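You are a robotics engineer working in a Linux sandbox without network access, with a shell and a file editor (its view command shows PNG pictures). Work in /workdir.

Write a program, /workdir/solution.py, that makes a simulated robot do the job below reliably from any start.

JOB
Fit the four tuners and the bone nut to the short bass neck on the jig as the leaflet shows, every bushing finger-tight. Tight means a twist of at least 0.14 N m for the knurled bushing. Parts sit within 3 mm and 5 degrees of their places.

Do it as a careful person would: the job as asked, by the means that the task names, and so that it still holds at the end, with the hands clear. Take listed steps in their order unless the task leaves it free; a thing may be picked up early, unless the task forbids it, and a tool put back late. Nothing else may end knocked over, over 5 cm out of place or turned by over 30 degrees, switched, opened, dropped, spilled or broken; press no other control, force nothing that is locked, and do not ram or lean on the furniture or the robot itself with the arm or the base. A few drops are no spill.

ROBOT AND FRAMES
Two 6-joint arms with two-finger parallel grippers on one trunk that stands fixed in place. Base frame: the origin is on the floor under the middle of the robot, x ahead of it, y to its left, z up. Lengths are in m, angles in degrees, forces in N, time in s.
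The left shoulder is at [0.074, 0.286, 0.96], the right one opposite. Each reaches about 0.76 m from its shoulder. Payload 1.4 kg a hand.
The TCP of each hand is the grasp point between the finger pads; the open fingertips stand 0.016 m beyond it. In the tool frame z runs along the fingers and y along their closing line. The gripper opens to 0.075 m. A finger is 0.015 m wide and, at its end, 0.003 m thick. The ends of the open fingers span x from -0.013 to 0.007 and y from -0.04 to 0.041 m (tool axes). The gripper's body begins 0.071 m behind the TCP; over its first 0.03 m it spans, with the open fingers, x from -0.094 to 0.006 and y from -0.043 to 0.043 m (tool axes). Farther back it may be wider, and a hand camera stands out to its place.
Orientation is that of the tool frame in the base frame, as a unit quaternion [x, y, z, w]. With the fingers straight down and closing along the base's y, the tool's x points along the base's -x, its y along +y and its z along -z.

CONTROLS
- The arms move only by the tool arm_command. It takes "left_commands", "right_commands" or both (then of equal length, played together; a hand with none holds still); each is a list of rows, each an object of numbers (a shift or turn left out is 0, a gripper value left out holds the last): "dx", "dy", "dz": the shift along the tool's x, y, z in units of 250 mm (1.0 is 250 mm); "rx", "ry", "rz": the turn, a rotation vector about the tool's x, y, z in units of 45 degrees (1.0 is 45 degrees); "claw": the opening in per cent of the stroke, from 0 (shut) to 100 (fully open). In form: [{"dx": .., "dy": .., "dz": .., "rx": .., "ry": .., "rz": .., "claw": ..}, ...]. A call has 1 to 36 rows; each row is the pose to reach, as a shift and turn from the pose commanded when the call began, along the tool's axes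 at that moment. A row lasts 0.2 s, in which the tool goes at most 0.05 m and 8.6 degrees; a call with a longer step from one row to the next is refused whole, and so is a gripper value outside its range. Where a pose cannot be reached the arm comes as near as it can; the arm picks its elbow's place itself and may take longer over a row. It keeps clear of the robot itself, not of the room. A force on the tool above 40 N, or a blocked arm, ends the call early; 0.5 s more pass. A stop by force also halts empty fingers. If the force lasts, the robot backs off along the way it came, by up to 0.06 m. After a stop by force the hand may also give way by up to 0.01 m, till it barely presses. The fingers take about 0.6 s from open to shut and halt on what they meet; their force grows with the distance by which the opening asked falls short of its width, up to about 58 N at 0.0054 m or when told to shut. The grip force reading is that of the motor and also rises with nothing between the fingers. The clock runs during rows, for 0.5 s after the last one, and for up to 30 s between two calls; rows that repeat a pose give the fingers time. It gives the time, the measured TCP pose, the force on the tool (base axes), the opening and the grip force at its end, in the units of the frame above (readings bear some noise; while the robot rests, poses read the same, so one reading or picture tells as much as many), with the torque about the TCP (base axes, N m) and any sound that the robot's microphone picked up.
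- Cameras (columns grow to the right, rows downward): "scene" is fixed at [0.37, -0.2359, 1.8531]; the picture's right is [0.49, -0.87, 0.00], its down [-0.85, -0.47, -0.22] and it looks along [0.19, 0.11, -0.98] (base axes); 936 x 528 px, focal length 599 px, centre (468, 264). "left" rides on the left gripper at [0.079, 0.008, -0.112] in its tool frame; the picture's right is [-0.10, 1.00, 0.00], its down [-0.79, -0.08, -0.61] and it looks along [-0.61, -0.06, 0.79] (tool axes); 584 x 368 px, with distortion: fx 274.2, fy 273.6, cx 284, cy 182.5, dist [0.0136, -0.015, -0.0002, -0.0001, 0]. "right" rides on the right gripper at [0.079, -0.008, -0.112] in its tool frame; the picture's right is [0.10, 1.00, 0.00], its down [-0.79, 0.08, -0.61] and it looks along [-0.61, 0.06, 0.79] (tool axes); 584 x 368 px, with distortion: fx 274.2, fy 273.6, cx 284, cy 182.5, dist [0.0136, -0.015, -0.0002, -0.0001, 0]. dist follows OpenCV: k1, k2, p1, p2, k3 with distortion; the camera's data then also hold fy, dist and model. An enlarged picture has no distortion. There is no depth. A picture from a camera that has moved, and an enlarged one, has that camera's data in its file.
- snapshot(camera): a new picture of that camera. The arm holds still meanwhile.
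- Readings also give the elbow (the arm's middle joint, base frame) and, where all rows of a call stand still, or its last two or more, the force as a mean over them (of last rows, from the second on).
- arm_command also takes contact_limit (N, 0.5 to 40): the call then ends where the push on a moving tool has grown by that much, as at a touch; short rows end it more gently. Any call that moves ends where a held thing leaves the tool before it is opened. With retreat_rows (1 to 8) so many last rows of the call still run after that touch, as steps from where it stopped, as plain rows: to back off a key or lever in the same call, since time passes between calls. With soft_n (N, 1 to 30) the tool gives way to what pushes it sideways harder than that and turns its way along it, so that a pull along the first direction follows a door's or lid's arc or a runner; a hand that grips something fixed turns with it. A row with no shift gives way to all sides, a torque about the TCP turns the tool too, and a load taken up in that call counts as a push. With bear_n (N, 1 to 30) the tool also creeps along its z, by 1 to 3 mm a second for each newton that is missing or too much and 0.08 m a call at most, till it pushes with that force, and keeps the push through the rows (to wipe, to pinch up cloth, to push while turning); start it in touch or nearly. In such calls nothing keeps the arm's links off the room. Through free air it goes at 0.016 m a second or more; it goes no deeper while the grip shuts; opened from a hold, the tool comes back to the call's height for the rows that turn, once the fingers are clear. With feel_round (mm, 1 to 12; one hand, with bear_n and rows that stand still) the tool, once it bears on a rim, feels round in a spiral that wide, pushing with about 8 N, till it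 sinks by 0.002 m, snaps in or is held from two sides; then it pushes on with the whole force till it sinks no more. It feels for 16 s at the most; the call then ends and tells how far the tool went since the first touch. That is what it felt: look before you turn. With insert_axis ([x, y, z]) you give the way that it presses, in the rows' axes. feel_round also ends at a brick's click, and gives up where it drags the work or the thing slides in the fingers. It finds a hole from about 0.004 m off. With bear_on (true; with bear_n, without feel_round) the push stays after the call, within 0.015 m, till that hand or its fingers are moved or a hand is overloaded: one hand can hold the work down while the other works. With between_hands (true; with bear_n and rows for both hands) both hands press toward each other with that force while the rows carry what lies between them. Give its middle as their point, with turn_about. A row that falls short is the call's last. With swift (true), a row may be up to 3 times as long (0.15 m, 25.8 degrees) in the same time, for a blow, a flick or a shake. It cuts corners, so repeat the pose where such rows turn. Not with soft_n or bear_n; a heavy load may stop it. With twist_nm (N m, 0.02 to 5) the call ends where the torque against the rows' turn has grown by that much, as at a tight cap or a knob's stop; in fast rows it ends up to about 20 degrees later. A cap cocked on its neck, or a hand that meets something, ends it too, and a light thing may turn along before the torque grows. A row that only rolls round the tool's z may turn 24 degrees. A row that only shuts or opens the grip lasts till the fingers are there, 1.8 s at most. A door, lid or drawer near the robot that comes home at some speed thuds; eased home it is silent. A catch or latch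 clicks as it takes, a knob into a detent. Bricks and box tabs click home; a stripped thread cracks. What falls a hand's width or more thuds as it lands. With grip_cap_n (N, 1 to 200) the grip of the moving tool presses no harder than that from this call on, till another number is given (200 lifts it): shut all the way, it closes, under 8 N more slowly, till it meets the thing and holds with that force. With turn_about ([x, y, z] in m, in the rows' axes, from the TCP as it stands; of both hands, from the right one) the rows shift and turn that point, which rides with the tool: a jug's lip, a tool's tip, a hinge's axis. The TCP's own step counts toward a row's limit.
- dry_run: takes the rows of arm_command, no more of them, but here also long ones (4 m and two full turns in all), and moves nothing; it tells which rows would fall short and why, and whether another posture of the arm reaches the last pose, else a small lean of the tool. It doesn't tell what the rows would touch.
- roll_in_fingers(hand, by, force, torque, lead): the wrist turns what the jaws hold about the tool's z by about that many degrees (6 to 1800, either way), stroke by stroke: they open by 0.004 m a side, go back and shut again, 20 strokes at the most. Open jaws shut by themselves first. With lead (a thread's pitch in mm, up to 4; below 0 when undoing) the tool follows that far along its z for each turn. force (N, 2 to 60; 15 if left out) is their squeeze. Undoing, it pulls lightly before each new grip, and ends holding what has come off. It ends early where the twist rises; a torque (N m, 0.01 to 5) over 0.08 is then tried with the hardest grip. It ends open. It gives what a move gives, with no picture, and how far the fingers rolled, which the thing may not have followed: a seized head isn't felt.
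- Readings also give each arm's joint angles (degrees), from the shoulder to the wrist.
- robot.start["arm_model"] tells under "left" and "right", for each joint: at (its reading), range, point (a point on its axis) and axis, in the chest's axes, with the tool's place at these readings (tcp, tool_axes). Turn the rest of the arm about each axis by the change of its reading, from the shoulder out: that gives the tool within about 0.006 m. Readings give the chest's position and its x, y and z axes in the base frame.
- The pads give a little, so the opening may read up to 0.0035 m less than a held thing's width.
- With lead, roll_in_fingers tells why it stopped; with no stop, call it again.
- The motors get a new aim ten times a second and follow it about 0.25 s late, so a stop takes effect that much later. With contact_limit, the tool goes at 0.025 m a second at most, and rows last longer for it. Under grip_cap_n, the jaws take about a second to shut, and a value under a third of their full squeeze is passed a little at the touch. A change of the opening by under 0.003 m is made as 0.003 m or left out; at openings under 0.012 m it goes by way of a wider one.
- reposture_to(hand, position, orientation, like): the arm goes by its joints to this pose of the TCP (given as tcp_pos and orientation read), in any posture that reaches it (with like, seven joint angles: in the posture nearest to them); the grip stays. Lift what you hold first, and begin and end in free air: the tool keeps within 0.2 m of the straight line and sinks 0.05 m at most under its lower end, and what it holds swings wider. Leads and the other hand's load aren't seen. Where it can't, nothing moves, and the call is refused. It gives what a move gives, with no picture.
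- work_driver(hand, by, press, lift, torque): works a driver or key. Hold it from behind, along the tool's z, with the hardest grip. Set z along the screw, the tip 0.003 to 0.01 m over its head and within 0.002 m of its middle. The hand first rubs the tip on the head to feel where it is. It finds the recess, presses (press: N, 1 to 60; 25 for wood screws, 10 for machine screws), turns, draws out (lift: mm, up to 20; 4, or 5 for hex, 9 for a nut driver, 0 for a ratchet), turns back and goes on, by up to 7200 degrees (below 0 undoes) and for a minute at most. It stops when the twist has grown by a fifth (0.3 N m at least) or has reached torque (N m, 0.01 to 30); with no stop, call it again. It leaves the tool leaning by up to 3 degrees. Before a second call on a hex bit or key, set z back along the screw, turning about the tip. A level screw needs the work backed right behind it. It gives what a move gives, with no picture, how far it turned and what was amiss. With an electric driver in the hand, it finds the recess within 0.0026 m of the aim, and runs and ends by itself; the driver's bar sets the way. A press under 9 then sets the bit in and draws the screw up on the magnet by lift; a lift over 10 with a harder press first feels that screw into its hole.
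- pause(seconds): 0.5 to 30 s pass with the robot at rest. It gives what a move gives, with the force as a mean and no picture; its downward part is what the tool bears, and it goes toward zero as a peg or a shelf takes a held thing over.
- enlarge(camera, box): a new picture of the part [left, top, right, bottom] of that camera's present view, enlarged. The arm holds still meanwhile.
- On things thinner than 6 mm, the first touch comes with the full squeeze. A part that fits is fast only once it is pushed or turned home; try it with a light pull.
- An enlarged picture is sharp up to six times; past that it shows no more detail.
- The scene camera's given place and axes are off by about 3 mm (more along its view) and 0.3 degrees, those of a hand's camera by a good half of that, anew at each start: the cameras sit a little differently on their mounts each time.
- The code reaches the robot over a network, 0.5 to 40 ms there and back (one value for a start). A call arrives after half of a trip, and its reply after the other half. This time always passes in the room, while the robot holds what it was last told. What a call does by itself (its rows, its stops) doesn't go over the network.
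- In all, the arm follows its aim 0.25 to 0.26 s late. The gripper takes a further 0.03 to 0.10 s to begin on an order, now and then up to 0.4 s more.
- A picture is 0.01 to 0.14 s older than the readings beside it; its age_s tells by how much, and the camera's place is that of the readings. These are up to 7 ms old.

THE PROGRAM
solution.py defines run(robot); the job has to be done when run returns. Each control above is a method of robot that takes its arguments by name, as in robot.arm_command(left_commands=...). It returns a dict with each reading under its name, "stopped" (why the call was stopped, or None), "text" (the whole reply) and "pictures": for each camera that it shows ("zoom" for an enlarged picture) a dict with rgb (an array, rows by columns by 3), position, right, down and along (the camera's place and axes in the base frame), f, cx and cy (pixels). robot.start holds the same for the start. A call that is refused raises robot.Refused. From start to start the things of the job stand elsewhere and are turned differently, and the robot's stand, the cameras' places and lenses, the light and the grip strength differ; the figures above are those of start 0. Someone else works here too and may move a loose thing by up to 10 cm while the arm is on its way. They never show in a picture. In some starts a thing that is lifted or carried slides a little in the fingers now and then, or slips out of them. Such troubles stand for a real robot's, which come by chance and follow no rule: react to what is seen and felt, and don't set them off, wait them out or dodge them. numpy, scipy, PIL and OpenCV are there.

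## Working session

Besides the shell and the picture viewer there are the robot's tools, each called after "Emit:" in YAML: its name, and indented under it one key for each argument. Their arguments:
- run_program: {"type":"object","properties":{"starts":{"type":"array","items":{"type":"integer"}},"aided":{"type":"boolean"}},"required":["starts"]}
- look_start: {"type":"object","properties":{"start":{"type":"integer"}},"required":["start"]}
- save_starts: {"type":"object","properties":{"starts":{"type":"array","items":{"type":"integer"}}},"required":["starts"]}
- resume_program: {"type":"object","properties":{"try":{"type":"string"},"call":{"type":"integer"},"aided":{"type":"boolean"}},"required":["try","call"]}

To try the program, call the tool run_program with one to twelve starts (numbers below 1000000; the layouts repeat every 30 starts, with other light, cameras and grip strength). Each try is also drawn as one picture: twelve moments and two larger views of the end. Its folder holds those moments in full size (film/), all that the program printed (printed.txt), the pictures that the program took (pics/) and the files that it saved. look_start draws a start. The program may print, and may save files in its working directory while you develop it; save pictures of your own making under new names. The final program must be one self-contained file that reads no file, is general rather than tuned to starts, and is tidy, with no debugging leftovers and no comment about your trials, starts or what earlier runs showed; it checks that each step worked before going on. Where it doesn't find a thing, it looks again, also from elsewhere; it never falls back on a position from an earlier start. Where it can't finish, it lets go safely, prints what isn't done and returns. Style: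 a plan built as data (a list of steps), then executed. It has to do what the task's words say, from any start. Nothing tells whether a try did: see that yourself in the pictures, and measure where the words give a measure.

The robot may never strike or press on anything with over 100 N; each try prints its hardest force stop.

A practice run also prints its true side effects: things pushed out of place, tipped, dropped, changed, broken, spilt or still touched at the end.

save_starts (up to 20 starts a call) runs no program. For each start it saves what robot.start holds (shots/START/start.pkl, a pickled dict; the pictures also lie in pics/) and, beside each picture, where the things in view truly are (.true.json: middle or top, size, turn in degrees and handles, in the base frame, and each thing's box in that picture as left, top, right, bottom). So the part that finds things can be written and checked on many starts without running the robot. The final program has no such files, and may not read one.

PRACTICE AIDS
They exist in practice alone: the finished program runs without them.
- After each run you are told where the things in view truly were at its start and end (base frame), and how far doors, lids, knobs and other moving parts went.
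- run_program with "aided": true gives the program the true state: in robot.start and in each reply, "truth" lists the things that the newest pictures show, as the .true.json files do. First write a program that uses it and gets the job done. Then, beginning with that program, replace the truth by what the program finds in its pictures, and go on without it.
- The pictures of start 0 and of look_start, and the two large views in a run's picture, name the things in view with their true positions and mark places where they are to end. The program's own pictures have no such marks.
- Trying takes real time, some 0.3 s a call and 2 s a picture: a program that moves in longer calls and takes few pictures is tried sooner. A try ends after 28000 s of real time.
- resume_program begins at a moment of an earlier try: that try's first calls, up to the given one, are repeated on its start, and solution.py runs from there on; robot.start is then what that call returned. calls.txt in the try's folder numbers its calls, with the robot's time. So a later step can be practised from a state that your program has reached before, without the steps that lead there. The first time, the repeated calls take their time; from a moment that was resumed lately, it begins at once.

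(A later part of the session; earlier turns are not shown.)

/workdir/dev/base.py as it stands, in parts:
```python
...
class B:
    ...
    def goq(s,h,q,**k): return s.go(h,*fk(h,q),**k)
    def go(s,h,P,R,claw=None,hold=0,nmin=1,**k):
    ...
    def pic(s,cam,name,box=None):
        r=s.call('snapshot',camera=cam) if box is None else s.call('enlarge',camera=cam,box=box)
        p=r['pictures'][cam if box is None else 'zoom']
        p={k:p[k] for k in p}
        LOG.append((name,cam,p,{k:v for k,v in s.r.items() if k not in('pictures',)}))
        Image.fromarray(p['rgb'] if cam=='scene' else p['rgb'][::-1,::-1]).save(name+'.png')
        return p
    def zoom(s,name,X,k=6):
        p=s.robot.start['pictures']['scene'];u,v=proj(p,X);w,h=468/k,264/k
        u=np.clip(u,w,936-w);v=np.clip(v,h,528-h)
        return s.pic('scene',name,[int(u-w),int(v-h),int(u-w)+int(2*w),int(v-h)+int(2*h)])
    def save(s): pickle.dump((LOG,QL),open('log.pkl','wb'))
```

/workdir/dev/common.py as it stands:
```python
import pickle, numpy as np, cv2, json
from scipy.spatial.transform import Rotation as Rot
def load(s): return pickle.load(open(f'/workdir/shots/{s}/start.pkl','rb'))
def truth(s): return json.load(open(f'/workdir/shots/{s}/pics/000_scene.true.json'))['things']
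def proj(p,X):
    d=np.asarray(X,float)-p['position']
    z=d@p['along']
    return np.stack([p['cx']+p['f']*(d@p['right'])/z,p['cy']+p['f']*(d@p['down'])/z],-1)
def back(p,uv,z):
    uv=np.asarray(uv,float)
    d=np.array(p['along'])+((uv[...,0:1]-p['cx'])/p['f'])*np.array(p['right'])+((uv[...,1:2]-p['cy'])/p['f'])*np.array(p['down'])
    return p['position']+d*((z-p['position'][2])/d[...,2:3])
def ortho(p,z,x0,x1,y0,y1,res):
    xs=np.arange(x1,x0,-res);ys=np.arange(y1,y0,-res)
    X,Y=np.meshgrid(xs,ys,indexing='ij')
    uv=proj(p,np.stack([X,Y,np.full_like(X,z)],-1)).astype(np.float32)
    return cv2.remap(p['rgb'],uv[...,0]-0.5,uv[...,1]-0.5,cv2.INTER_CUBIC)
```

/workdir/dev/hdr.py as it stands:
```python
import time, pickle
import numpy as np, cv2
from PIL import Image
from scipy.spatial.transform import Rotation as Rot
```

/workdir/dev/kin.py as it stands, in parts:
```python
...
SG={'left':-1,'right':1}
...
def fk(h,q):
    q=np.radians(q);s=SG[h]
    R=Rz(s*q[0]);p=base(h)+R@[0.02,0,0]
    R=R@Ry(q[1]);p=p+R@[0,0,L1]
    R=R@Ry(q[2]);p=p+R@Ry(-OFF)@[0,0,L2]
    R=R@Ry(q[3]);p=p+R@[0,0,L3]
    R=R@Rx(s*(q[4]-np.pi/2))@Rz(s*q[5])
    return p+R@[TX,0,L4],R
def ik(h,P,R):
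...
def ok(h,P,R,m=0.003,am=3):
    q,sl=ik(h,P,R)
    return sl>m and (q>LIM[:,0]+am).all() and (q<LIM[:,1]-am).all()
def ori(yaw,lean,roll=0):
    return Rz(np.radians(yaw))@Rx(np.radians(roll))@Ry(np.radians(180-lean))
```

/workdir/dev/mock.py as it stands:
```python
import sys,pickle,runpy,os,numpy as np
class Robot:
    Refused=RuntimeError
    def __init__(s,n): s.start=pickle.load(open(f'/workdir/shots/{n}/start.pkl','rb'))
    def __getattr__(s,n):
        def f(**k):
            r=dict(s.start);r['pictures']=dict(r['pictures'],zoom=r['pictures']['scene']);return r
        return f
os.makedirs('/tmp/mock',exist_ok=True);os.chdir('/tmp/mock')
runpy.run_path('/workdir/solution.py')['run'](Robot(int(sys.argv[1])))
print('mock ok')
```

View /tmp/m1.png

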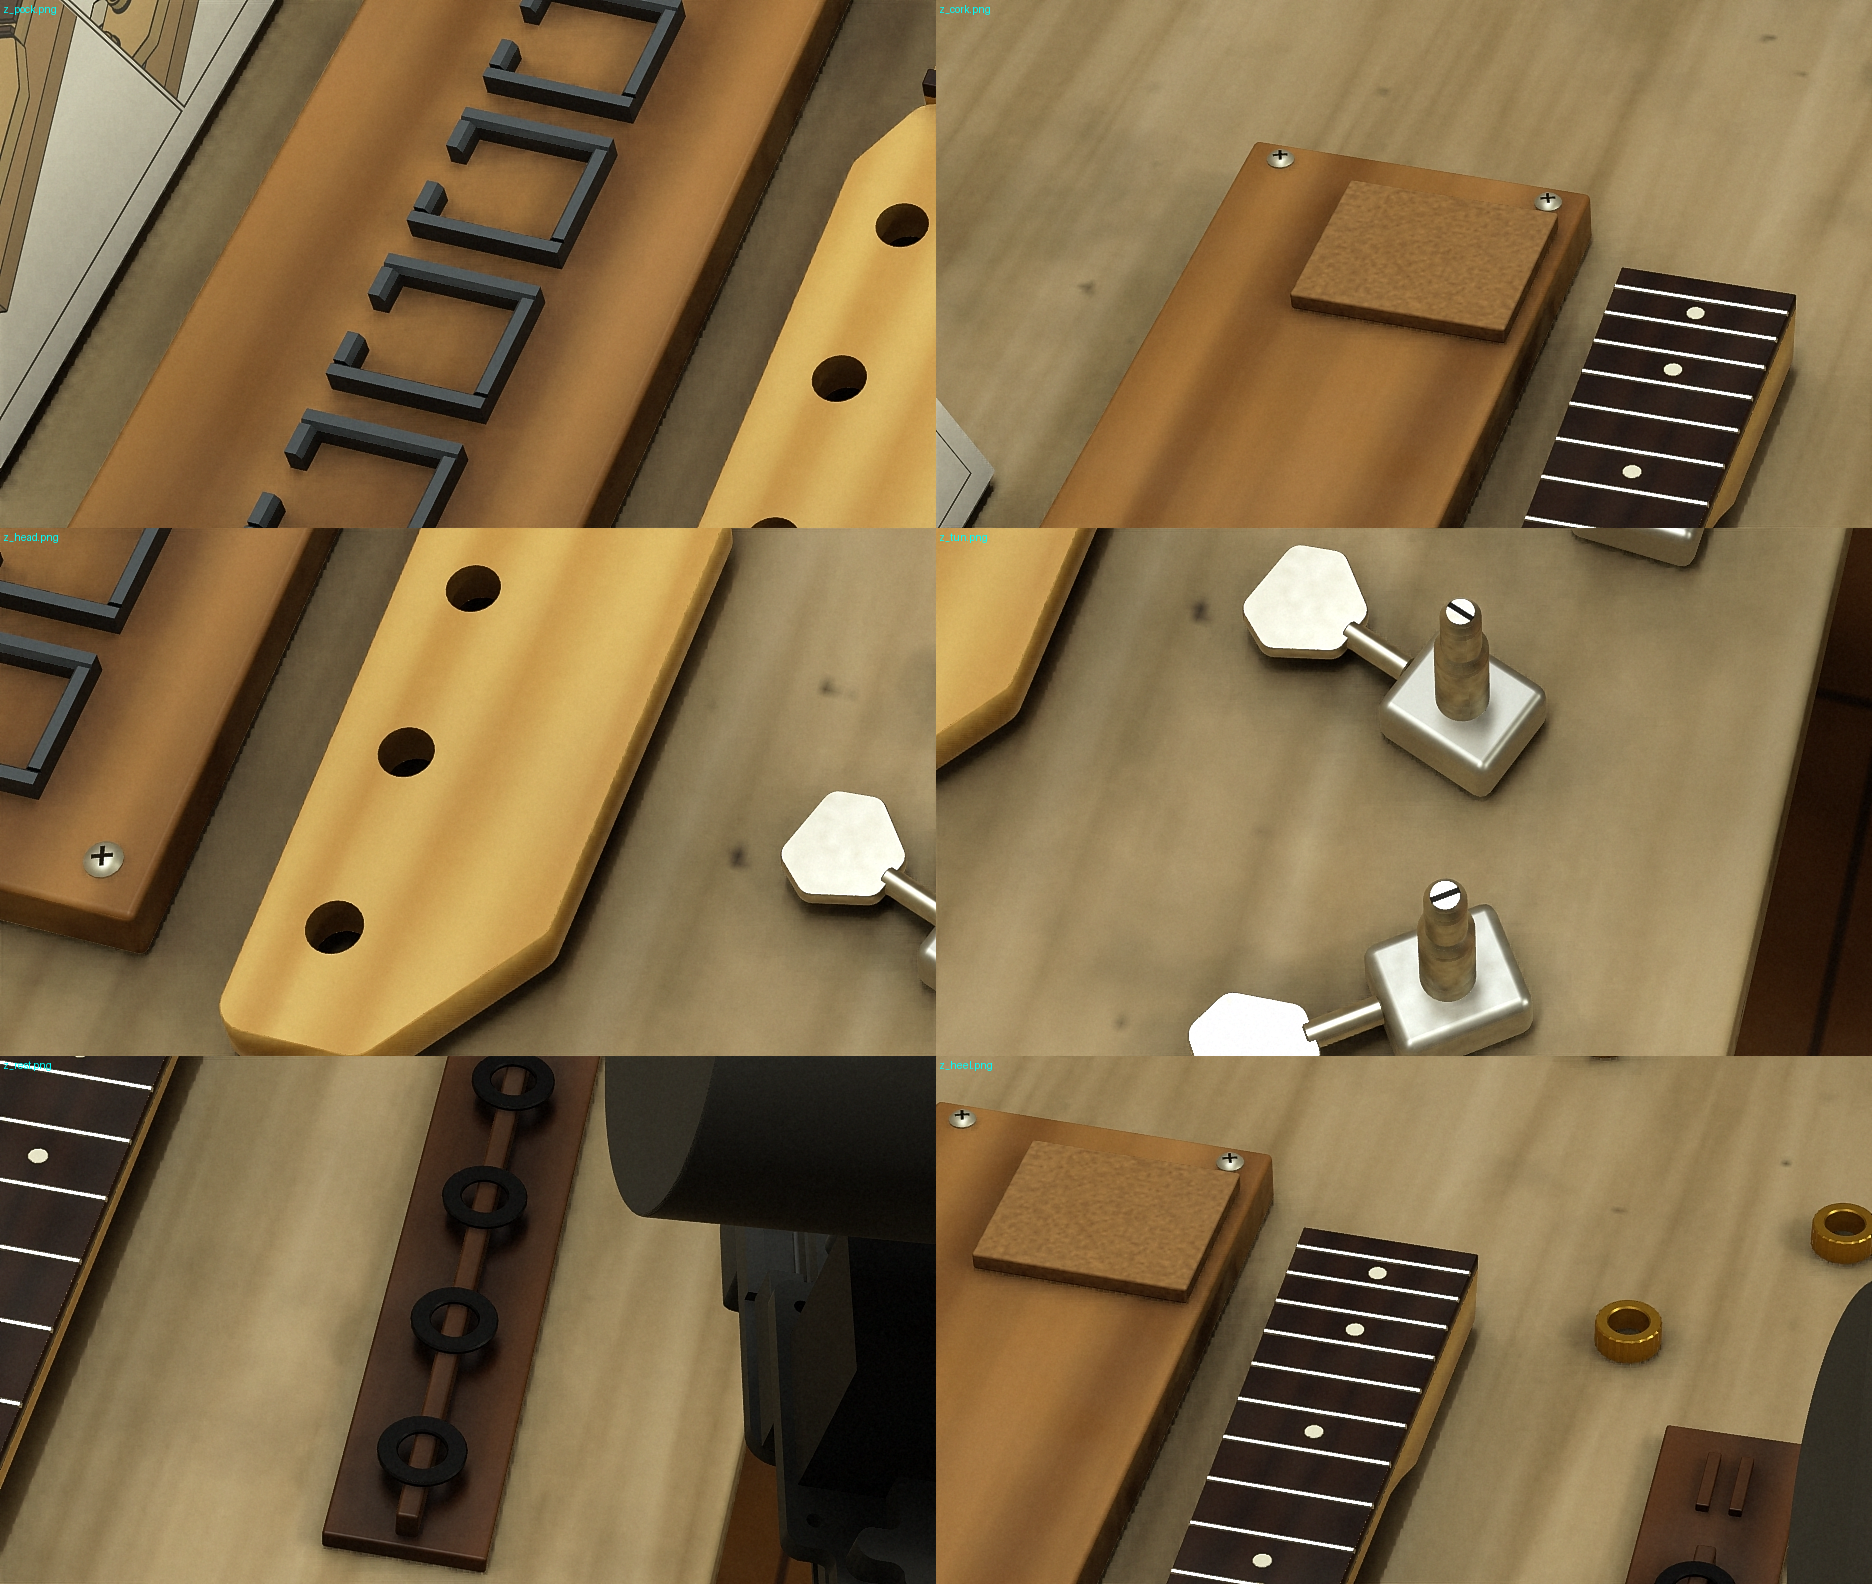

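View /tmp/m2.png

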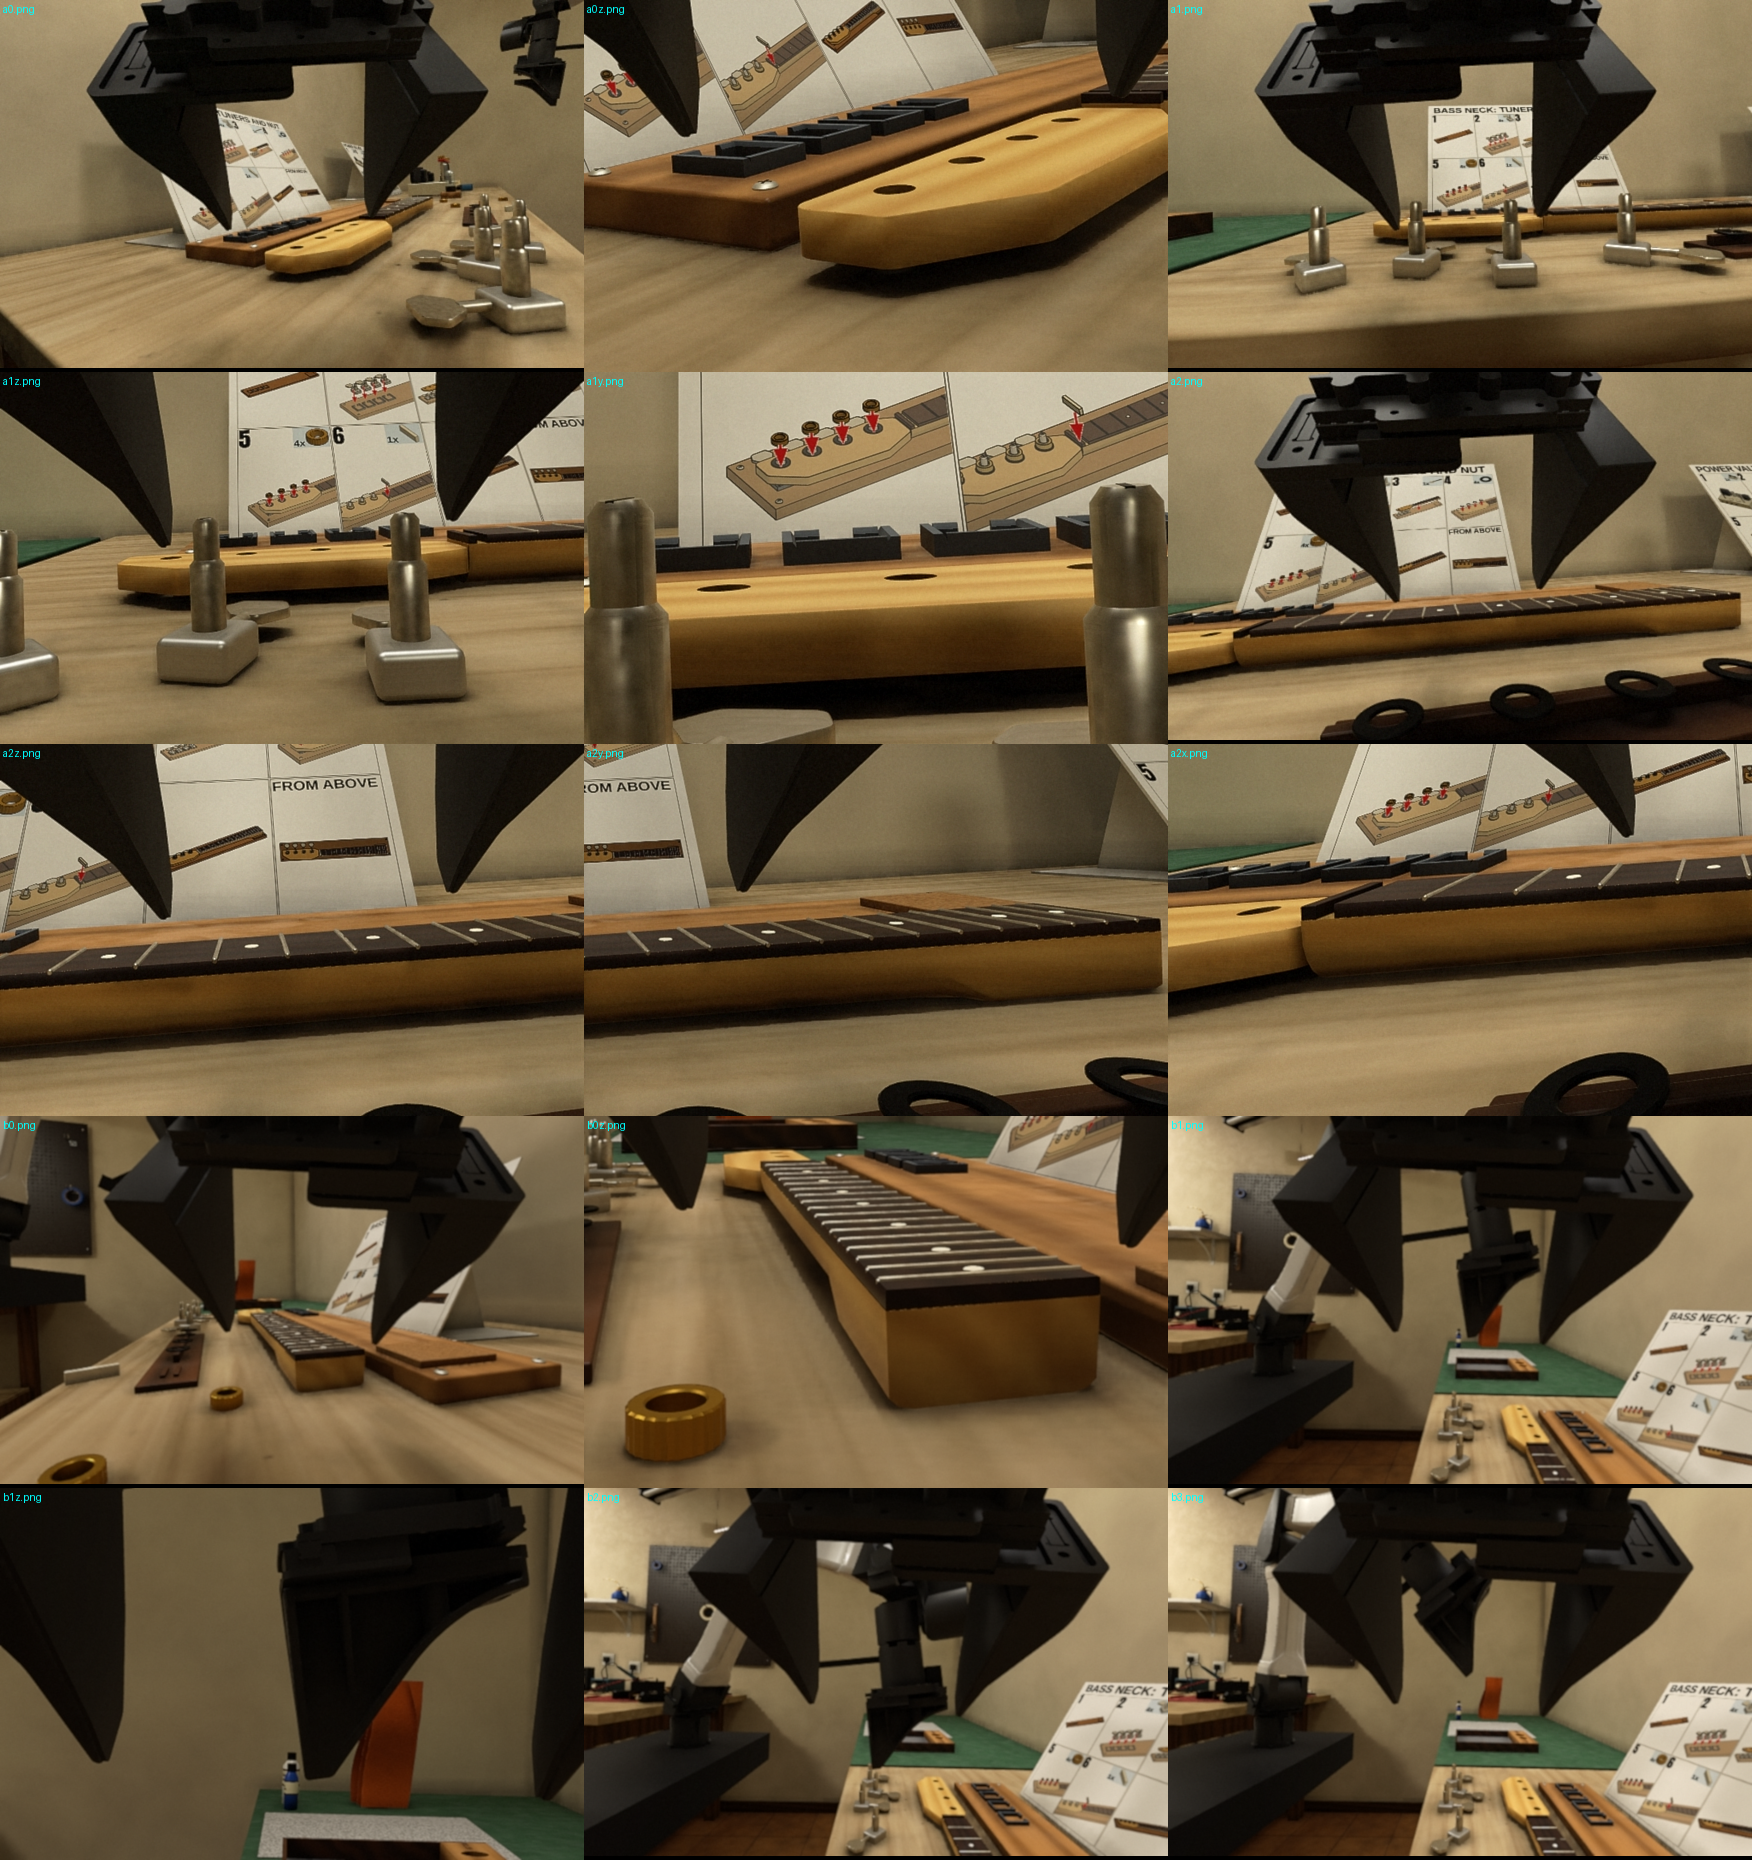

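```bash
cd /workdir/dev; python3 - <<'EOF'
from common import *
from kin import *
np.set_printoptions(linewidth=200,suppress=True,precision=2)
LOG,QL=pickle.load(open('../runs/006_start14/log.pkl','rb'))
q0=None
for tag,h,qc,r in QL:
    q=np.array(r[h+'_joint angles'])[[0,1,3,4,5,6]]
    if tag=='' : print(h,'lag',qc-q);continue
    if q0 is None:q0=qc
    P,R=fk(h,q)
    print(tag,'%.1f'%r['time_s'],qc-q0,q-q0,'lag',qc-q,(np.array(r[h+'_tcp_pos'])-P)*1000)
EOF
```

```text
left lag [-0.32 -0.59  0.73 -1.21 -0.87 -1.85]
right lag [-0.04 -0.61  0.83  0.16 -0.76 -1.24]
left lag [-0.2   0.74 -1.13 -1.71 -1.   -0.84]
left lag [-0.08  1.43 -1.68  2.08 -1.84 -2.52]
left lag [ 0.22  0.58  0.31 -1.15 -1.18 -0.6 ]
left lag [ 0.23 -0.8  -0.48  1.42  1.93  1.64]
left lag [ 0.1  -0.76  0.91 -2.13  0.97  1.32]
left lag [-0.48  0.49  0.41 -4.19 -1.02 -0.04]
left lag [ 0.15 -0.29 -0.94  3.97  1.64  1.32]
left lag [ 0.14  0.78 -0.98 -1.74  1.37  0.62]
left lag [ 0.   -0.66 -0.93  3.79 -1.5  -0.46]
right lag [ 0.27  0.64 -1.16 -1.2  -0.64 -0.97]
right lag [-0.25  1.34 -1.64 -0.45 -2.14 -2.24]
right lag [ 0.21 -0.35  0.43  1.26  2.    2.1 ]
right lag [ 0.28  1.12 -1.1   1.58 -1.47 -1.68]
left lag [ 0.13  1.17 -0.56  1.8  -0.79  0.5 ]
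left lag [ 0.03  0.83  0.84 -2.16 -0.69  0.1 ]
left lag [ 0.28 -0.51  0.88 -1.48  1.47 -0.25]
right lag [-0.3  -0.65  0.41  0.84  1.2   1.6 ]
pre 42.3 [0. 0. 0. 0. 0. 0.] [-0.08 -0.91  0.83  1.84  1.1   0.97] lag [ 0.08  0.91 -0.83 -1.84 -1.1  -0.97] [ 0.04 -0.07  0.04]
pre 43.3 [0. 0. 0. 0. 0. 0.] [-0.18 -0.91  0.53  1.34  0.5   0.57] lag [ 0.18  0.91 -0.53 -1.34 -0.5  -0.57] [-0.26 -0.53 -0.28]
pre 44.3 [0. 0. 0. 0. 0. 0.] [-0.18 -0.91  0.53  1.34  0.5   0.57] lag [ 0.18  0.91 -0.53 -1.34 -0.5  -0.57] [-0.16 -0.63 -0.18]
pre 45.3 [0. 0. 0. 0. 0. 0.] [-0.18 -0.91  0.53  1.34  0.5   0.57] lag [ 0.18  0.91 -0.53 -1.34 -0.5  -0.57] [-0.06 -0.63 -0.08]
ramp 46.0 [0.15 0.15 0.2  0.4  0.3  0.3 ] [-0.08 -0.91  0.53  1.04  0.6   0.57] lag [ 0.23  1.06 -0.33 -0.64 -0.3  -0.27] [ 0.12  0.14 -0.09]
ramp 46.8 [0.3 0.3 0.4 0.8 0.6 0.6] [-0.08 -0.91  0.53  1.04  0.6   0.57] lag [ 0.38  1.21 -0.13 -0.24 -0.    0.03] [ 0.02 -0.06 -0.19]
ramp 47.5 [0.45 0.45 0.6  1.2  0.9  0.9 ] [ 0.22 -0.91  0.53  1.04  0.7   0.57] lag [0.23 1.36 0.07 0.16 0.2  0.33] [ 0.06  0.08 -0.51]
ramp 48.2 [0.6 0.6 0.8 1.6 1.2 1.2] [ 0.22 -0.91  0.53  1.04  0.7   0.77] lag [0.38 1.51 0.27 0.56 0.5  0.43] [-0.04  0.03 -0.71]
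ramp 49.0 [0.75 0.75 1.   2.   1.5  1.5 ] [ 0.42 -0.81  0.53  1.04  0.8   0.97] lag [0.33 1.56 0.47 0.96 0.7  0.53] [-0.38 -0.47 -0.18]
ramp 49.7 [0.9 0.9 1.2 2.4 1.8 1.8] [ 0.52 -0.61  0.63  1.24  0.9   1.17] lag [0.38 1.51 0.57 1.16 0.9  0.63] [0.27 0.53 0.02]
ramp 50.6 [1.05 1.05 1.4  2.8  2.1  2.1 ] [ 0.72 -0.41  0.93  1.74  1.4   1.67] lag [0.33 1.46 0.47 1.06 0.7  0.43] [0.22 0.47 0.41]
ramp 51.4 [1.2 1.2 1.6 3.2 2.4 2.4] [ 0.72 -0.21  1.43  2.14  1.5   1.77] lag [0.48 1.41 0.17 1.06 0.9  0.63] [ 0.33 -0.25  0.4 ]
ramp 52.2 [1.35 1.35 1.8  3.6  2.7  2.7 ] [1.12 0.09 1.33 2.94 2.2  2.27] lag [0.23 1.26 0.47 0.66 0.5  0.43] [-0.21 -0.27  0.37]
ramp 52.9 [1.5 1.5 2.  4.  3.  3. ] [1.12 0.09 1.43 3.04 2.3  2.47] lag [0.38 1.41 0.57 0.96 0.7  0.53] [ 0.15 -0.4   0.77]
ramp 53.6 [1.65 1.65 2.2  4.4  3.3  3.3 ] [1.22 0.09 1.73 3.14 2.5  2.57] lag [0.43 1.56 0.47 1.26 0.8  0.73] [ 0.18 -0.14  0.3 ]
ramp 54.4 [1.8 1.8 2.4 4.8 3.6 3.6] [1.42 0.39 1.83 3.84 2.9  3.07] lag [0.38 1.41 0.57 0.96 0.7  0.53] [ 0.22 -0.62  0.81]
ramp 55.1 [1.65 1.65 2.2  4.4  3.3  3.3 ] [1.42 0.49 1.73 4.14 2.9  3.07] lag [0.23 1.16 0.47 0.26 0.4  0.23] [ 0.08 -0.21  0.56]
ramp 55.8 [1.5 1.5 2.  4.  3.  3. ] [1.42 0.49 1.73 4.14 2.9  3.07] lag [ 0.08  1.01  0.27 -0.14  0.1  -0.07] [-0.02  0.39 -0.34]
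ramp 56.5 [1.35 1.35 1.8  3.6  2.7  2.7 ] [1.32 0.49 1.83 3.94 2.8  2.97] lag [ 0.03  0.86 -0.03 -0.34 -0.1  -0.27] [0.24 0.29 0.27]
ramp 57.3 [1.2 1.2 1.6 3.2 2.4 2.4] [1.22 0.49 1.73 3.94 2.8  2.97] lag [-0.02  0.71 -0.13 -0.74 -0.4  -0.57] [ 0.2  -0.2  -0.19]
ramp 58.0 [1.05 1.05 1.4  2.8  2.1  2.1 ] [1.22 0.49 1.73 3.74 2.8  2.47] lag [-0.17  0.56 -0.33 -0.94 -0.7  -0.37] [0.21 0.3  0.13]
ramp 58.9 [0.9 0.9 1.2 2.4 1.8 1.8] [1.12 0.49 1.53 3.64 2.4  2.07] lag [-0.22  0.41 -0.33 -1.24 -0.6  -0.27] [0.15 0.25 0.34]
ramp 59.6 [0.75 0.75 1.   2.   1.5  1.5 ] [1.02 0.49 1.53 3.24 2.2  2.07] lag [-0.27  0.26 -0.53 -1.24 -0.7  -0.57] [ 0.38 -0.26  0.62]
ramp 60.5 [0.6 0.6 0.8 1.6 1.2 1.2] [0.82 0.49 1.43 2.54 1.6  1.57] lag [-0.22  0.11 -0.63 -0.94 -0.4  -0.37] [0.32 0.21 0.66]
ramp 61.2 [0.45 0.45 0.6  1.2  0.9  0.9 ] [0.82 0.49 1.23 2.44 1.7  1.37] lag [-0.37 -0.04 -0.63 -1.24 -0.8  -0.47] [0.29 0.1  0.64]
ramp 61.9 [0.3 0.3 0.4 0.8 0.6 0.6] [0.62 0.39 1.13 1.54 1.2  0.97] lag [-0.32 -0.09 -0.73 -0.74 -0.6  -0.37] [-0.07  0.32 -0.64]
ramp 62.6 [0.15 0.15 0.2  0.4  0.3  0.3 ] [0.52 0.49 0.83 1.34 0.9  0.87] lag [-0.37 -0.34 -0.63 -0.94 -0.6  -0.57] [-0.15  0.04  0.38]
ramp 63.4 [0. 0. 0. 0. 0. 0.] [0.32 0.39 0.83 1.04 0.7  0.67] lag [-0.32 -0.39 -0.83 -1.04 -0.7  -0.67] [ 0.16  0.45 -0.2 ]
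ramp 64.2 [-0.15 -0.15 -0.2  -0.4  -0.3  -0.3 ] [ 0.12  0.39 -0.07  0.74  0.2   0.27] lag [-0.27 -0.54 -0.13 -1.14 -0.5  -0.57] [ 0.38  0.52 -0.16]
ramp 65.0 [-0.3 -0.3 -0.4 -0.8 -0.6 -0.6] [ 0.02  0.39 -0.07  0.14  0.1  -0.43] lag [-0.32 -0.69 -0.33 -0.94 -0.7  -0.17] [-0.08 -0.11 -0.15]
ramp 65.8 [-0.45 -0.45 -0.6  -1.2  -0.9  -0.9 ] [-0.08  0.39 -0.07 -0.16 -0.2  -0.53] lag [-0.37 -0.84 -0.53 -1.04 -0.7  -0.37] [0.09 0.29 0.17]
ramp 66.5 [-0.6 -0.6 -0.8 -1.6 -1.2 -1.2] [-0.08  0.39 -0.17 -0.36 -0.2  -0.63] lag [-0.52 -0.99 -0.63 -1.24 -1.   -0.57] [-0.27  0.32 -0.17]
ramp 67.2 [-0.75 -0.75 -1.   -2.   -1.5  -1.5 ] [-0.48  0.39 -0.07 -1.36 -1.   -1.03] lag [-0.27 -1.14 -0.93 -0.64 -0.5  -0.47] [0.47 0.54 0.56]
ramp 68.0 [-0.9 -0.9 -1.2 -2.4 -1.8 -1.8] [-0.58  0.39 -0.97 -1.36 -1.1  -1.23] lag [-0.32 -1.29 -0.23 -1.04 -0.7  -0.57] [-0.29 -0.41  0.26]
ramp 68.8 [-1.05 -1.05 -1.4  -2.8  -2.1  -2.1 ] [-0.68  0.29 -0.87 -2.16 -1.5  -1.63] lag [-0.37 -1.34 -0.53 -0.64 -0.6  -0.47] [ 0.25  0.24 -0.03]
ramp 69.5 [-1.2 -1.2 -1.6 -3.2 -2.4 -2.4] [-0.78  0.29 -0.97 -2.26 -1.6  -1.73] lag [-0.42 -1.49 -0.63 -0.94 -0.8  -0.67] [-0.12 -0.09 -0.54]
ramp 70.3 [-1.35 -1.35 -1.8  -3.6  -2.7  -2.7 ] [-1.08  0.29 -1.47 -2.26 -2.   -2.33] lag [-0.27 -1.64 -0.33 -1.34 -0.7  -0.37] [ 0.27 -0.65 -0.13]
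ramp 71.0 [-1.5 -1.5 -2.  -4.  -3.  -3. ] [-1.08  0.29 -1.47 -2.76 -2.   -2.53] lag [-0.42 -1.79 -0.53 -1.24 -1.   -0.47] [ 0.12 -0.59  0.41]
ramp 71.8 [-1.65 -1.65 -2.2  -4.4  -3.3  -3.3 ] [-1.38  0.29 -1.47 -3.26 -2.7  -2.83] lag [-0.27 -1.94 -0.73 -1.14 -0.6  -0.47] [0.25 0.3  0.57]
ramp 72.5 [-1.8 -1.8 -2.4 -4.8 -3.6 -3.6] [-1.38  0.19 -1.77 -3.96 -2.8  -3.03] lag [-0.42 -1.99 -0.63 -0.84 -0.8  -0.57] [0.35 0.37 0.3 ]
ramp 73.2 [-1.65 -1.65 -2.2  -4.4  -3.3  -3.3 ] [-1.48  0.19 -1.77 -4.06 -2.9  -3.03] lag [-0.17 -1.84 -0.43 -0.34 -0.4  -0.27] [ 0.19 -0.43  0.81]
ramp 74.0 [-1.5 -1.5 -2.  -4.  -3.  -3. ] [-1.38  0.19 -1.77 -4.06 -2.9  -3.03] lag [-0.12 -1.69 -0.23  0.06 -0.1   0.03] [0.16 0.19 0.81]
ramp 74.7 [-1.35 -1.35 -1.8  -3.6  -2.7  -2.7 ] [-1.38  0.19 -1.87 -4.06 -2.9  -2.93] lag [ 0.03 -1.54  0.07  0.46  0.2   0.23] [-0.2  -0.31 -0.03]
ramp 75.4 [-1.2 -1.2 -1.6 -3.2 -2.4 -2.4] [-1.28  0.19 -1.77 -4.06 -2.8  -2.83] lag [ 0.08 -1.39  0.17  0.86  0.4   0.43] [ 0.23 -0.33  0.5 ]
ramp 76.1 [-1.05 -1.05 -1.4  -2.8  -2.1  -2.1 ] [-1.18  0.19 -1.87 -3.76 -2.6  -2.63] lag [ 0.13 -1.24  0.47  0.96  0.5   0.53] [-0.39 -0.48 -0.24]
ramp 76.9 [-0.9 -0.9 -1.2 -2.4 -1.8 -1.8] [-1.18  0.19 -1.77 -3.36 -2.5  -2.43] lag [ 0.28 -1.09  0.57  0.96  0.7   0.63] [-0.12 -0.54  0.29]
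ramp 77.6 [-0.75 -0.75 -1.   -2.   -1.5  -1.5 ] [-1.08  0.19 -1.67 -3.26 -2.3  -2.03] lag [ 0.33 -0.94  0.67  1.26  0.8   0.53] [0.22 0.15 0.62]
ramp 78.3 [-0.6 -0.6 -0.8 -1.6 -1.2 -1.2] [-0.88  0.19 -1.67 -2.66 -1.8  -1.53] lag [ 0.28 -0.79  0.87  1.06  0.6   0.33] [0.04 0.46 0.36]
ramp 79.1 [-0.45 -0.45 -0.6  -1.2  -0.9  -0.9 ] [-0.88  0.19 -0.87 -2.36 -1.6  -1.33] lag [ 0.43 -0.64  0.27  1.16  0.7   0.43] [-0.   -0.29  0.13]
ramp 79.9 [-0.3 -0.3 -0.4 -0.8 -0.6 -0.6] [-0.68  0.19 -0.77 -1.96 -1.3  -1.33] lag [ 0.38 -0.49  0.37  1.16  0.7   0.73] [0.06 0.01 0.48]
ramp 80.6 [-0.15 -0.15 -0.2  -0.4  -0.3  -0.3 ] [-0.38  0.19 -0.77 -1.56 -0.7  -0.83] lag [ 0.23 -0.34  0.57  1.16  0.4   0.53] [ 0.39 -0.06  0.36]
ramp 81.3 [0. 0. 0. 0. 0. 0.] [-0.38  0.19 -0.67 -0.96 -0.7  -0.63] lag [ 0.38 -0.19  0.67  0.96  0.7   0.63] [-0.1  -0.32 -0.33]
ramp 82.2 [0.15 0.15 0.2  0.4  0.3  0.3 ] [-0.28  0.19  0.03 -0.76 -0.6  -0.33] lag [ 0.43 -0.04  0.17  1.16  0.9   0.63] [-0.28  0.   -0.12]
ramp 82.9 [0.3 0.3 0.4 0.8 0.6 0.6] [-0.08  0.19  0.03 -0.06 -0.2   0.07] lag [0.38 0.11 0.37 0.86 0.8  0.53] [-0.08 -0.49 -0.26]
ramp 83.7 [0.45 0.45 0.6  1.2  0.9  0.9 ] [0.02 0.19 0.03 0.24 0.2  0.57] lag [0.43 0.26 0.57 0.96 0.7  0.33] [ 0.02 -0.48 -0.09]
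ramp 84.4 [0.6 0.6 0.8 1.6 1.2 1.2] [0.32 0.19 0.03 0.74 0.6  0.57] lag [0.28 0.41 0.77 0.86 0.6  0.63] [-0.12  0.03 -0.21]
ramp 85.2 [0.75 0.75 1.   2.   1.5  1.5 ] [0.42 0.29 0.03 1.34 0.7  0.77] lag [0.33 0.46 0.97 0.66 0.8  0.73] [-0.03  0.45  0.41]
ramp 85.9 [0.9 0.9 1.2 2.4 1.8 1.8] [0.62 0.29 0.03 1.94 1.1  1.27] lag [0.28 0.61 1.17 0.46 0.7  0.53] [-0.3   0.01 -0.19]
step 86.6 [ 3.9 -2.1  4.2  5.4  4.8  4.8] [3.82 0.09 3.83 4.24 3.7  3.67] lag [ 0.08 -2.19  0.37  1.16  1.1   1.13] [ 0.14 -0.53  0.16]
step 87.7 [ 3.9 -2.1  4.2  5.4  4.8  4.8] [ 4.02 -0.51  3.93  4.44  4.2   4.07] lag [-0.12 -1.59  0.27  0.96  0.6   0.73] [0.28 0.44 0.37]
step 88.7 [ 3.9 -2.1  4.2  5.4  4.8  4.8] [ 4.02 -0.51  3.93  4.44  4.2   4.07] lag [-0.12 -1.59  0.27  0.96  0.6   0.73] [0.28 0.44 0.47]
step 89.7 [ 3.9 -2.1  4.2  5.4  4.8  4.8] [ 4.02 -0.51  3.93  4.44  4.2   4.07] lag [-0.12 -1.59  0.27  0.96  0.6   0.73] [0.18 0.44 0.57]
step 90.4 [0.9 0.9 1.2 2.4 1.8 1.8] [ 0.92 -0.41  2.33  3.14  2.8   2.57] lag [-0.02  1.31 -1.13 -0.74 -1.   -0.77] [ 0.01 -0.48  0.18]
step 91.4 [0.9 0.9 1.2 2.4 1.8 1.8] [ 0.82 -0.41  2.33  2.74  2.3   2.17] lag [ 0.08  1.31 -1.13 -0.34 -0.5  -0.37] [0.31 0.17 0.01]
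step 92.4 [0.9 0.9 1.2 2.4 1.8 1.8] [ 0.82 -0.41  2.33  2.74  2.3   2.17] lag [ 0.08  1.31 -1.13 -0.34 -0.5  -0.37] [0.41 0.17 0.01]
step 93.5 [0.9 0.9 1.2 2.4 1.8 1.8] [ 0.82 -0.41  2.23  2.74  2.3   2.17] lag [ 0.08  1.31 -1.03 -0.34 -0.5  -0.37] [-0.03  0.22 -0.57]
step 94.6 [ 8.9 -7.1  9.2 10.4  9.8  9.8] [ 8.92 -5.61  8.23  9.14  8.4   8.57] lag [-0.02 -1.49  0.97  1.26  1.4   1.23] [-0.21  0.03  0.03]
step 95.6 [ 8.9 -7.1  9.2 10.4  9.8  9.8] [ 9.02 -5.71  8.43  9.44  9.1   9.07] lag [-0.12 -1.39  0.77  0.96  0.7   0.73] [0.24 0.49 0.18]
step 96.6 [ 8.9 -7.1  9.2 10.4  9.8  9.8] [ 8.92 -5.71  8.43  9.44  9.1   9.07] lag [-0.02 -1.39  0.77  0.96  0.7   0.73] [-0.06 -0.47  0.18]
step 97.6 [ 8.9 -7.1  9.2 10.4  9.8  9.8] [ 8.92 -5.71  8.43  9.44  9.1   9.07] lag [-0.02 -1.39  0.77  0.96  0.7   0.73] [-0.16 -0.37  0.18]
step 98.8 [0.9 0.9 1.2 2.4 1.8 1.8] [ 0.82 -0.41  2.43  3.74  3.1   2.67] lag [ 0.08  1.31 -1.23 -1.34 -1.3  -0.87] [-0.28 -0.1  -0.28]
step 99.8 [0.9 0.9 1.2 2.4 1.8 1.8] [ 0.82 -0.41  2.23  3.44  2.4   2.07] lag [ 0.08  1.31 -1.03 -1.04 -0.6  -0.27] [ 0.09  0.08 -0.09]
step 100.8 [0.9 0.9 1.2 2.4 1.8 1.8] [ 0.82 -0.41  2.23  3.44  2.4   2.07] lag [ 0.08  1.31 -1.03 -1.04 -0.6  -0.27] [0.19 0.08 0.01]
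step 101.8 [0.9 0.9 1.2 2.4 1.8 1.8] [ 0.82 -0.41  2.13  3.44  2.4   2.07] lag [ 0.08  1.31 -0.93 -1.04 -0.6  -0.27] [-0.15  0.13 -0.56]
```

```bash
cd /workdir
cd dev; python3 - <<'EOF'
from common import *
np.set_printoptions(linewidth=200,suppress=True,precision=1)
import glob
def cam(f):
    j=json.load(open(f));return {k:np.array(v) if isinstance(v,list) else v for k,v in j.items()}
c=[cam(f) for f in sorted(glob.glob('../runs/003_start0/pics/*zoom.json'))]
jig,head,tun2,bush=c[5],c[6],c[8],c[10]
def B(p,uv,z,o=None):
    X=back(p,np.array(uv,float)+0.5,z)[:,:2]*1000
    return X if o is None else X-o
print('board corners',B(jig,[(316,48),(165,283)],0.758),'screws',B(jig,[(324,81),(203,269)],0.760))
print('pocket near-left',B(jig,[(252,235),(352,288),(452,341),(553,394)],0.765))
print('pocket1',B(jig,[(252,235),(329,275),(381,192),(305,153),(331,167),(356,180)],0.765))
H=B(head,[(246,132),(352,191),(459,250),(567,310)],0.762);print('holes',H)
print('head outline',B(head,[(213,61),(160,134),(205,252),(474,424),(612,433),(665,341),(628,287)],0.762,H[0]))
print('ridge, board',B(head,[(666,340),(677,345),(613,430),(624,435),(692,354),(640,445),(766,394),(710,486),(844,434),(851,502)],0.769,H[0]))
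print('heel',B(bush,[(409,7),(342,139),(337,51),(272,15),(319,124)],0.769,H[0]))
T=B(tun2,[(287,62),(356,66),(351,143),(281,137)],0.752);print('tuner body',T,np.linalg.norm(T-np.roll(T,1,0),axis=1))
print('post top',B(tun2,[(299,81)],0.792),T.mean(0))
K=B(tun2,[(289,181),(323,183),(341,222),(322,252),(277,249),(262,218)],0.748,T.mean(0));a=np.radians(114+90);print('key',K@np.array([[np.cos(a),-np.sin(a)],[np.sin(a),np.cos(a)]]))
print('washer',np.linalg.norm(np.diff(B(tun2,[(631,241),(695,241),(645,241),(681,241)],0.757),axis=0),axis=1))
print('bushing',np.linalg.norm(np.diff(B(bush,[(167,454),(222,454),(177,454),(212,454)],0.749),axis=0),axis=1))
LOG,QL=pickle.load(open('../runs/006_start14/log.pkl','rb'))
L={n:p for n,c_,p,r in LOG}
p=L['z_cork']
for z in (0.756,0.758,0.760):print('board end',z,B(p,[(320,142),(654,195)],z).ravel())
print('screws',B(p,[(344,156),(612,199)],0.760).ravel(),'cork',B(p,[(414,181),(622,214),(568,329),(355,293)],0.764).ravel(),'heel',B(p,[(686,268),(860,295)],0.769).ravel())
p=L['z_head'];print('screw',B(p,[(102,857)]-np.array([0,528]),0.760),'corner',B(p,[(133,920-528)],0.758),B(p,[(146,953-528)],0.740),'holes',B(p,[(334,927-528),(406,752-528),(473,588-528)],0.762).ravel())
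p=L['z_pock'];print('pocket',B(p,[(326,370),(482,404),(545,290),(389,254)],0.765).ravel(),B(p,[(331,386),(486,423)],0.758).ravel())
EOF
```

```text
board corners [[776.7 202. ]
 [663.  202.1]] screws [[765.4 191.2]
 [674.5 191.5]]
pocket near-left [[694.4 180.3]
 [694.4 135.1]
 [694.3  90.4]
 [694.5  45.7]]
pocket1 [[694.4 180.3]
 [694.7 145.7]
 [734.1 145.7]
 [733.8 180. ]
 [733.7 168.1]
 [733.7 156.8]]
holes [[602.6 123.1]
 [602.   78. ]
 [601.6  33. ]
 [601.1 -12.1]]
head outline [[  17.4   24.6]
 [ -15.8   26.9]
 [ -46.   -10.6]
 [ -53.9 -127.3]
 [ -33.  -171.8]
 [   5.5 -171.5]
 [  16.5 -150. ]]
ridge, board [[   4.5 -172.8]
 [   4.8 -177.2]
 [ -33.2 -172.7]
 [ -32.9 -177. ]
 [   4.5 -183.4]
 [ -33.3 -183.8]
 [   4.5 -213.5]
 [ -34.2 -212.6]
 [   5.1 -244.6]
 [ -15.2 -258.6]]
heel [[   9.1 -555.3]
 [ -47.5 -554.8]
 [ -19.  -538.8]
 [ -18.7 -511.5]
 [ -46.6 -544.9]]
tuner body [[484.2  29.1]
 [495.4   5.8]
 [469.4  -7.4]
 [458.8  16.4]] [28.5 25.8 29.2 26.1]
post top [[476.2  12.1]] [477.  11.]
key [[ 30.   -8.1]
 [ 29.6   4.6]
 [ 43.5  13. ]
 [ 55.2   7.3]
 [ 55.6  -9.4]
 [ 44.6 -16.4]]
washer [23.5 18.3 13.2]
bushing [20.4 16.7 13. ]
board end 0.756 [ 730.  -204.7  615.7 -205.4]
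board end 0.758 [ 728.9 -202.2  614.9 -202.8]
board end 0.76 [ 727.8 -199.7  614.1 -200.3]
screws [ 717.7 -194.6  626.6 -194.9] cork [ 689.3 -182.8  619.6 -183.3  619.4 -124.2  688.9 -124.2] heel [ 590.5 -156.2  534.6 -157. ]
screw [[623.7 394.7]] corner [[611.5 406.4]] [[612.5 405.2]] holes [566.7 398.7 567.3 353.7 568.  308.6]
pocket [683.7 338.6 644.6 338.  643.2 304.8 683.5 304.6] [684.1 338.5 644.7 338.7]
```

```bash
cd /workdir; sed -i "s/        Image.fromarray(p\['rgb'\] if cam=='scene'.*//" dev/base.py; cat dev/hdr.py dev/kin.py dev/base.py > solution.py; cat >> solution.py <<'EOF'
PARK=np.array([80,-20,115,70,90,0.])
def park(b,h):
    q=PARK.copy();q[0]*=-1
    b.goq(h,q)
def run(robot):
    b=B(robot);rng=np.random.default_rng(1)
    T=robot.start['truth']
    nk=[t for t in T if t['name']=='short bass neck'][0]['centre']
    for h in SG: park(b,h)
    b.pic('scene','s')
    for y in (0.5,0.27,0.04,-0.19,-0.42):
        for x in (0.43,0.63): b.zoom('tile',[x,y,0.75],2.6)
    for dy in (0.22,0.1,-0.02,-0.14,-0.25):
        b.zoom('neck',[nk[0],nk[1]+dy,0.76])
    for dy in (0.25,0.17,-0.25):
        b.zoom('jig',[nk[0]+0.12,nk[1]+dy,0.76])
    for t in T:
        if t['name'] in('bass tuner','knurled bushing','bone nut','washer'): b.zoom(t['name'],t['centre'])
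    for h in SG:
        b.tag='cal'
        b.go(h,[0.35,-0.3*SG[h],0.98],ori(0,20))
        for c in (0,40,100):
            b.go(h,*b.cmd[h],claw=c,hold=5);b.pic(h,'fing%d'%c);b.pic(h,'fingz%d'%c,[187,110,381,232])
        n=0
        while n<(16 if h=='left' else 8):
            P=np.array([rng.uniform(0.40,0.72),rng.uniform(-0.05,0.45) if h=='left' else rng.uniform(-0.3,0.1),rng.uniform(0.86,0.93)])
            R=ori(rng.uniform(-65,40)*-SG[h],rng.uniform(5,52),rng.normal()*10)
            if not ok(h,P,R,0.004,8): continue
            c=P+R@[0.079,0,-0.112]
            if c[2]<0.87: continue
            hit=c+R@[-0.35,0,0.94]*(c[2]-0.75)/max(0.05,-(R@[-0.35,0,0.94])[2])
            if not(nk[0]-0.03<hit[0]<nk[0]+0.3 and nk[1]-0.25<hit[1]<nk[1]+0.3): continue
            n+=1
            Pm=(b.cmd[h][0]+P)/2
            qm=(ik(h,*b.cmd[h])[0]+ik(h,P,R)[0])/2;qm[1]-=8
            b.goq(h,qm);b.go(h,P,R,hold=4);b.pic(h,'cal')
            if n%2==0:
                q=ik(h,P,R)[0];s=rng.choice([-1,1],6);s[1]=-1
                if not ok(h,*fk(h,q+4*s),0.001,1) or not ok(h,*fk(h,q-4*s),0.001,1): continue
                for sg in (1,-1):
                    d=sg*s*np.array([2,3,3,4,3,3.])
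                    b.goq(h,q+d,hold=1);b.goq(h,q-sg*s*np.array([.25,1,.5,1,.6,.5]),hold=4,nmin=2);b.pic(h,'calb')
        b.goq(h,ik(h,*b.cmd[h])[0]+[0,-20,0,0,0,0]);park(b,h)
    b.save()
EOF
sed -i "s/s.start=pickle.load(open(f'\/workdir\/shots\/{n}\/start.pkl','rb'))/s.start=pickle.load(open(f'\/workdir\/shots\/{n}\/start.pkl','rb'));s.start['truth']=__import__('json').load(open(f'\/workdir\/shots\/{n}\/pics\/000_scene.true.json'))['things']/" dev/mock.py; for s in 9 14 3; do timeout 100 python3 dev/mock.py $s 2>&1 | tail -4; done
```

```text
mock ok
mock ok
mock ok
```

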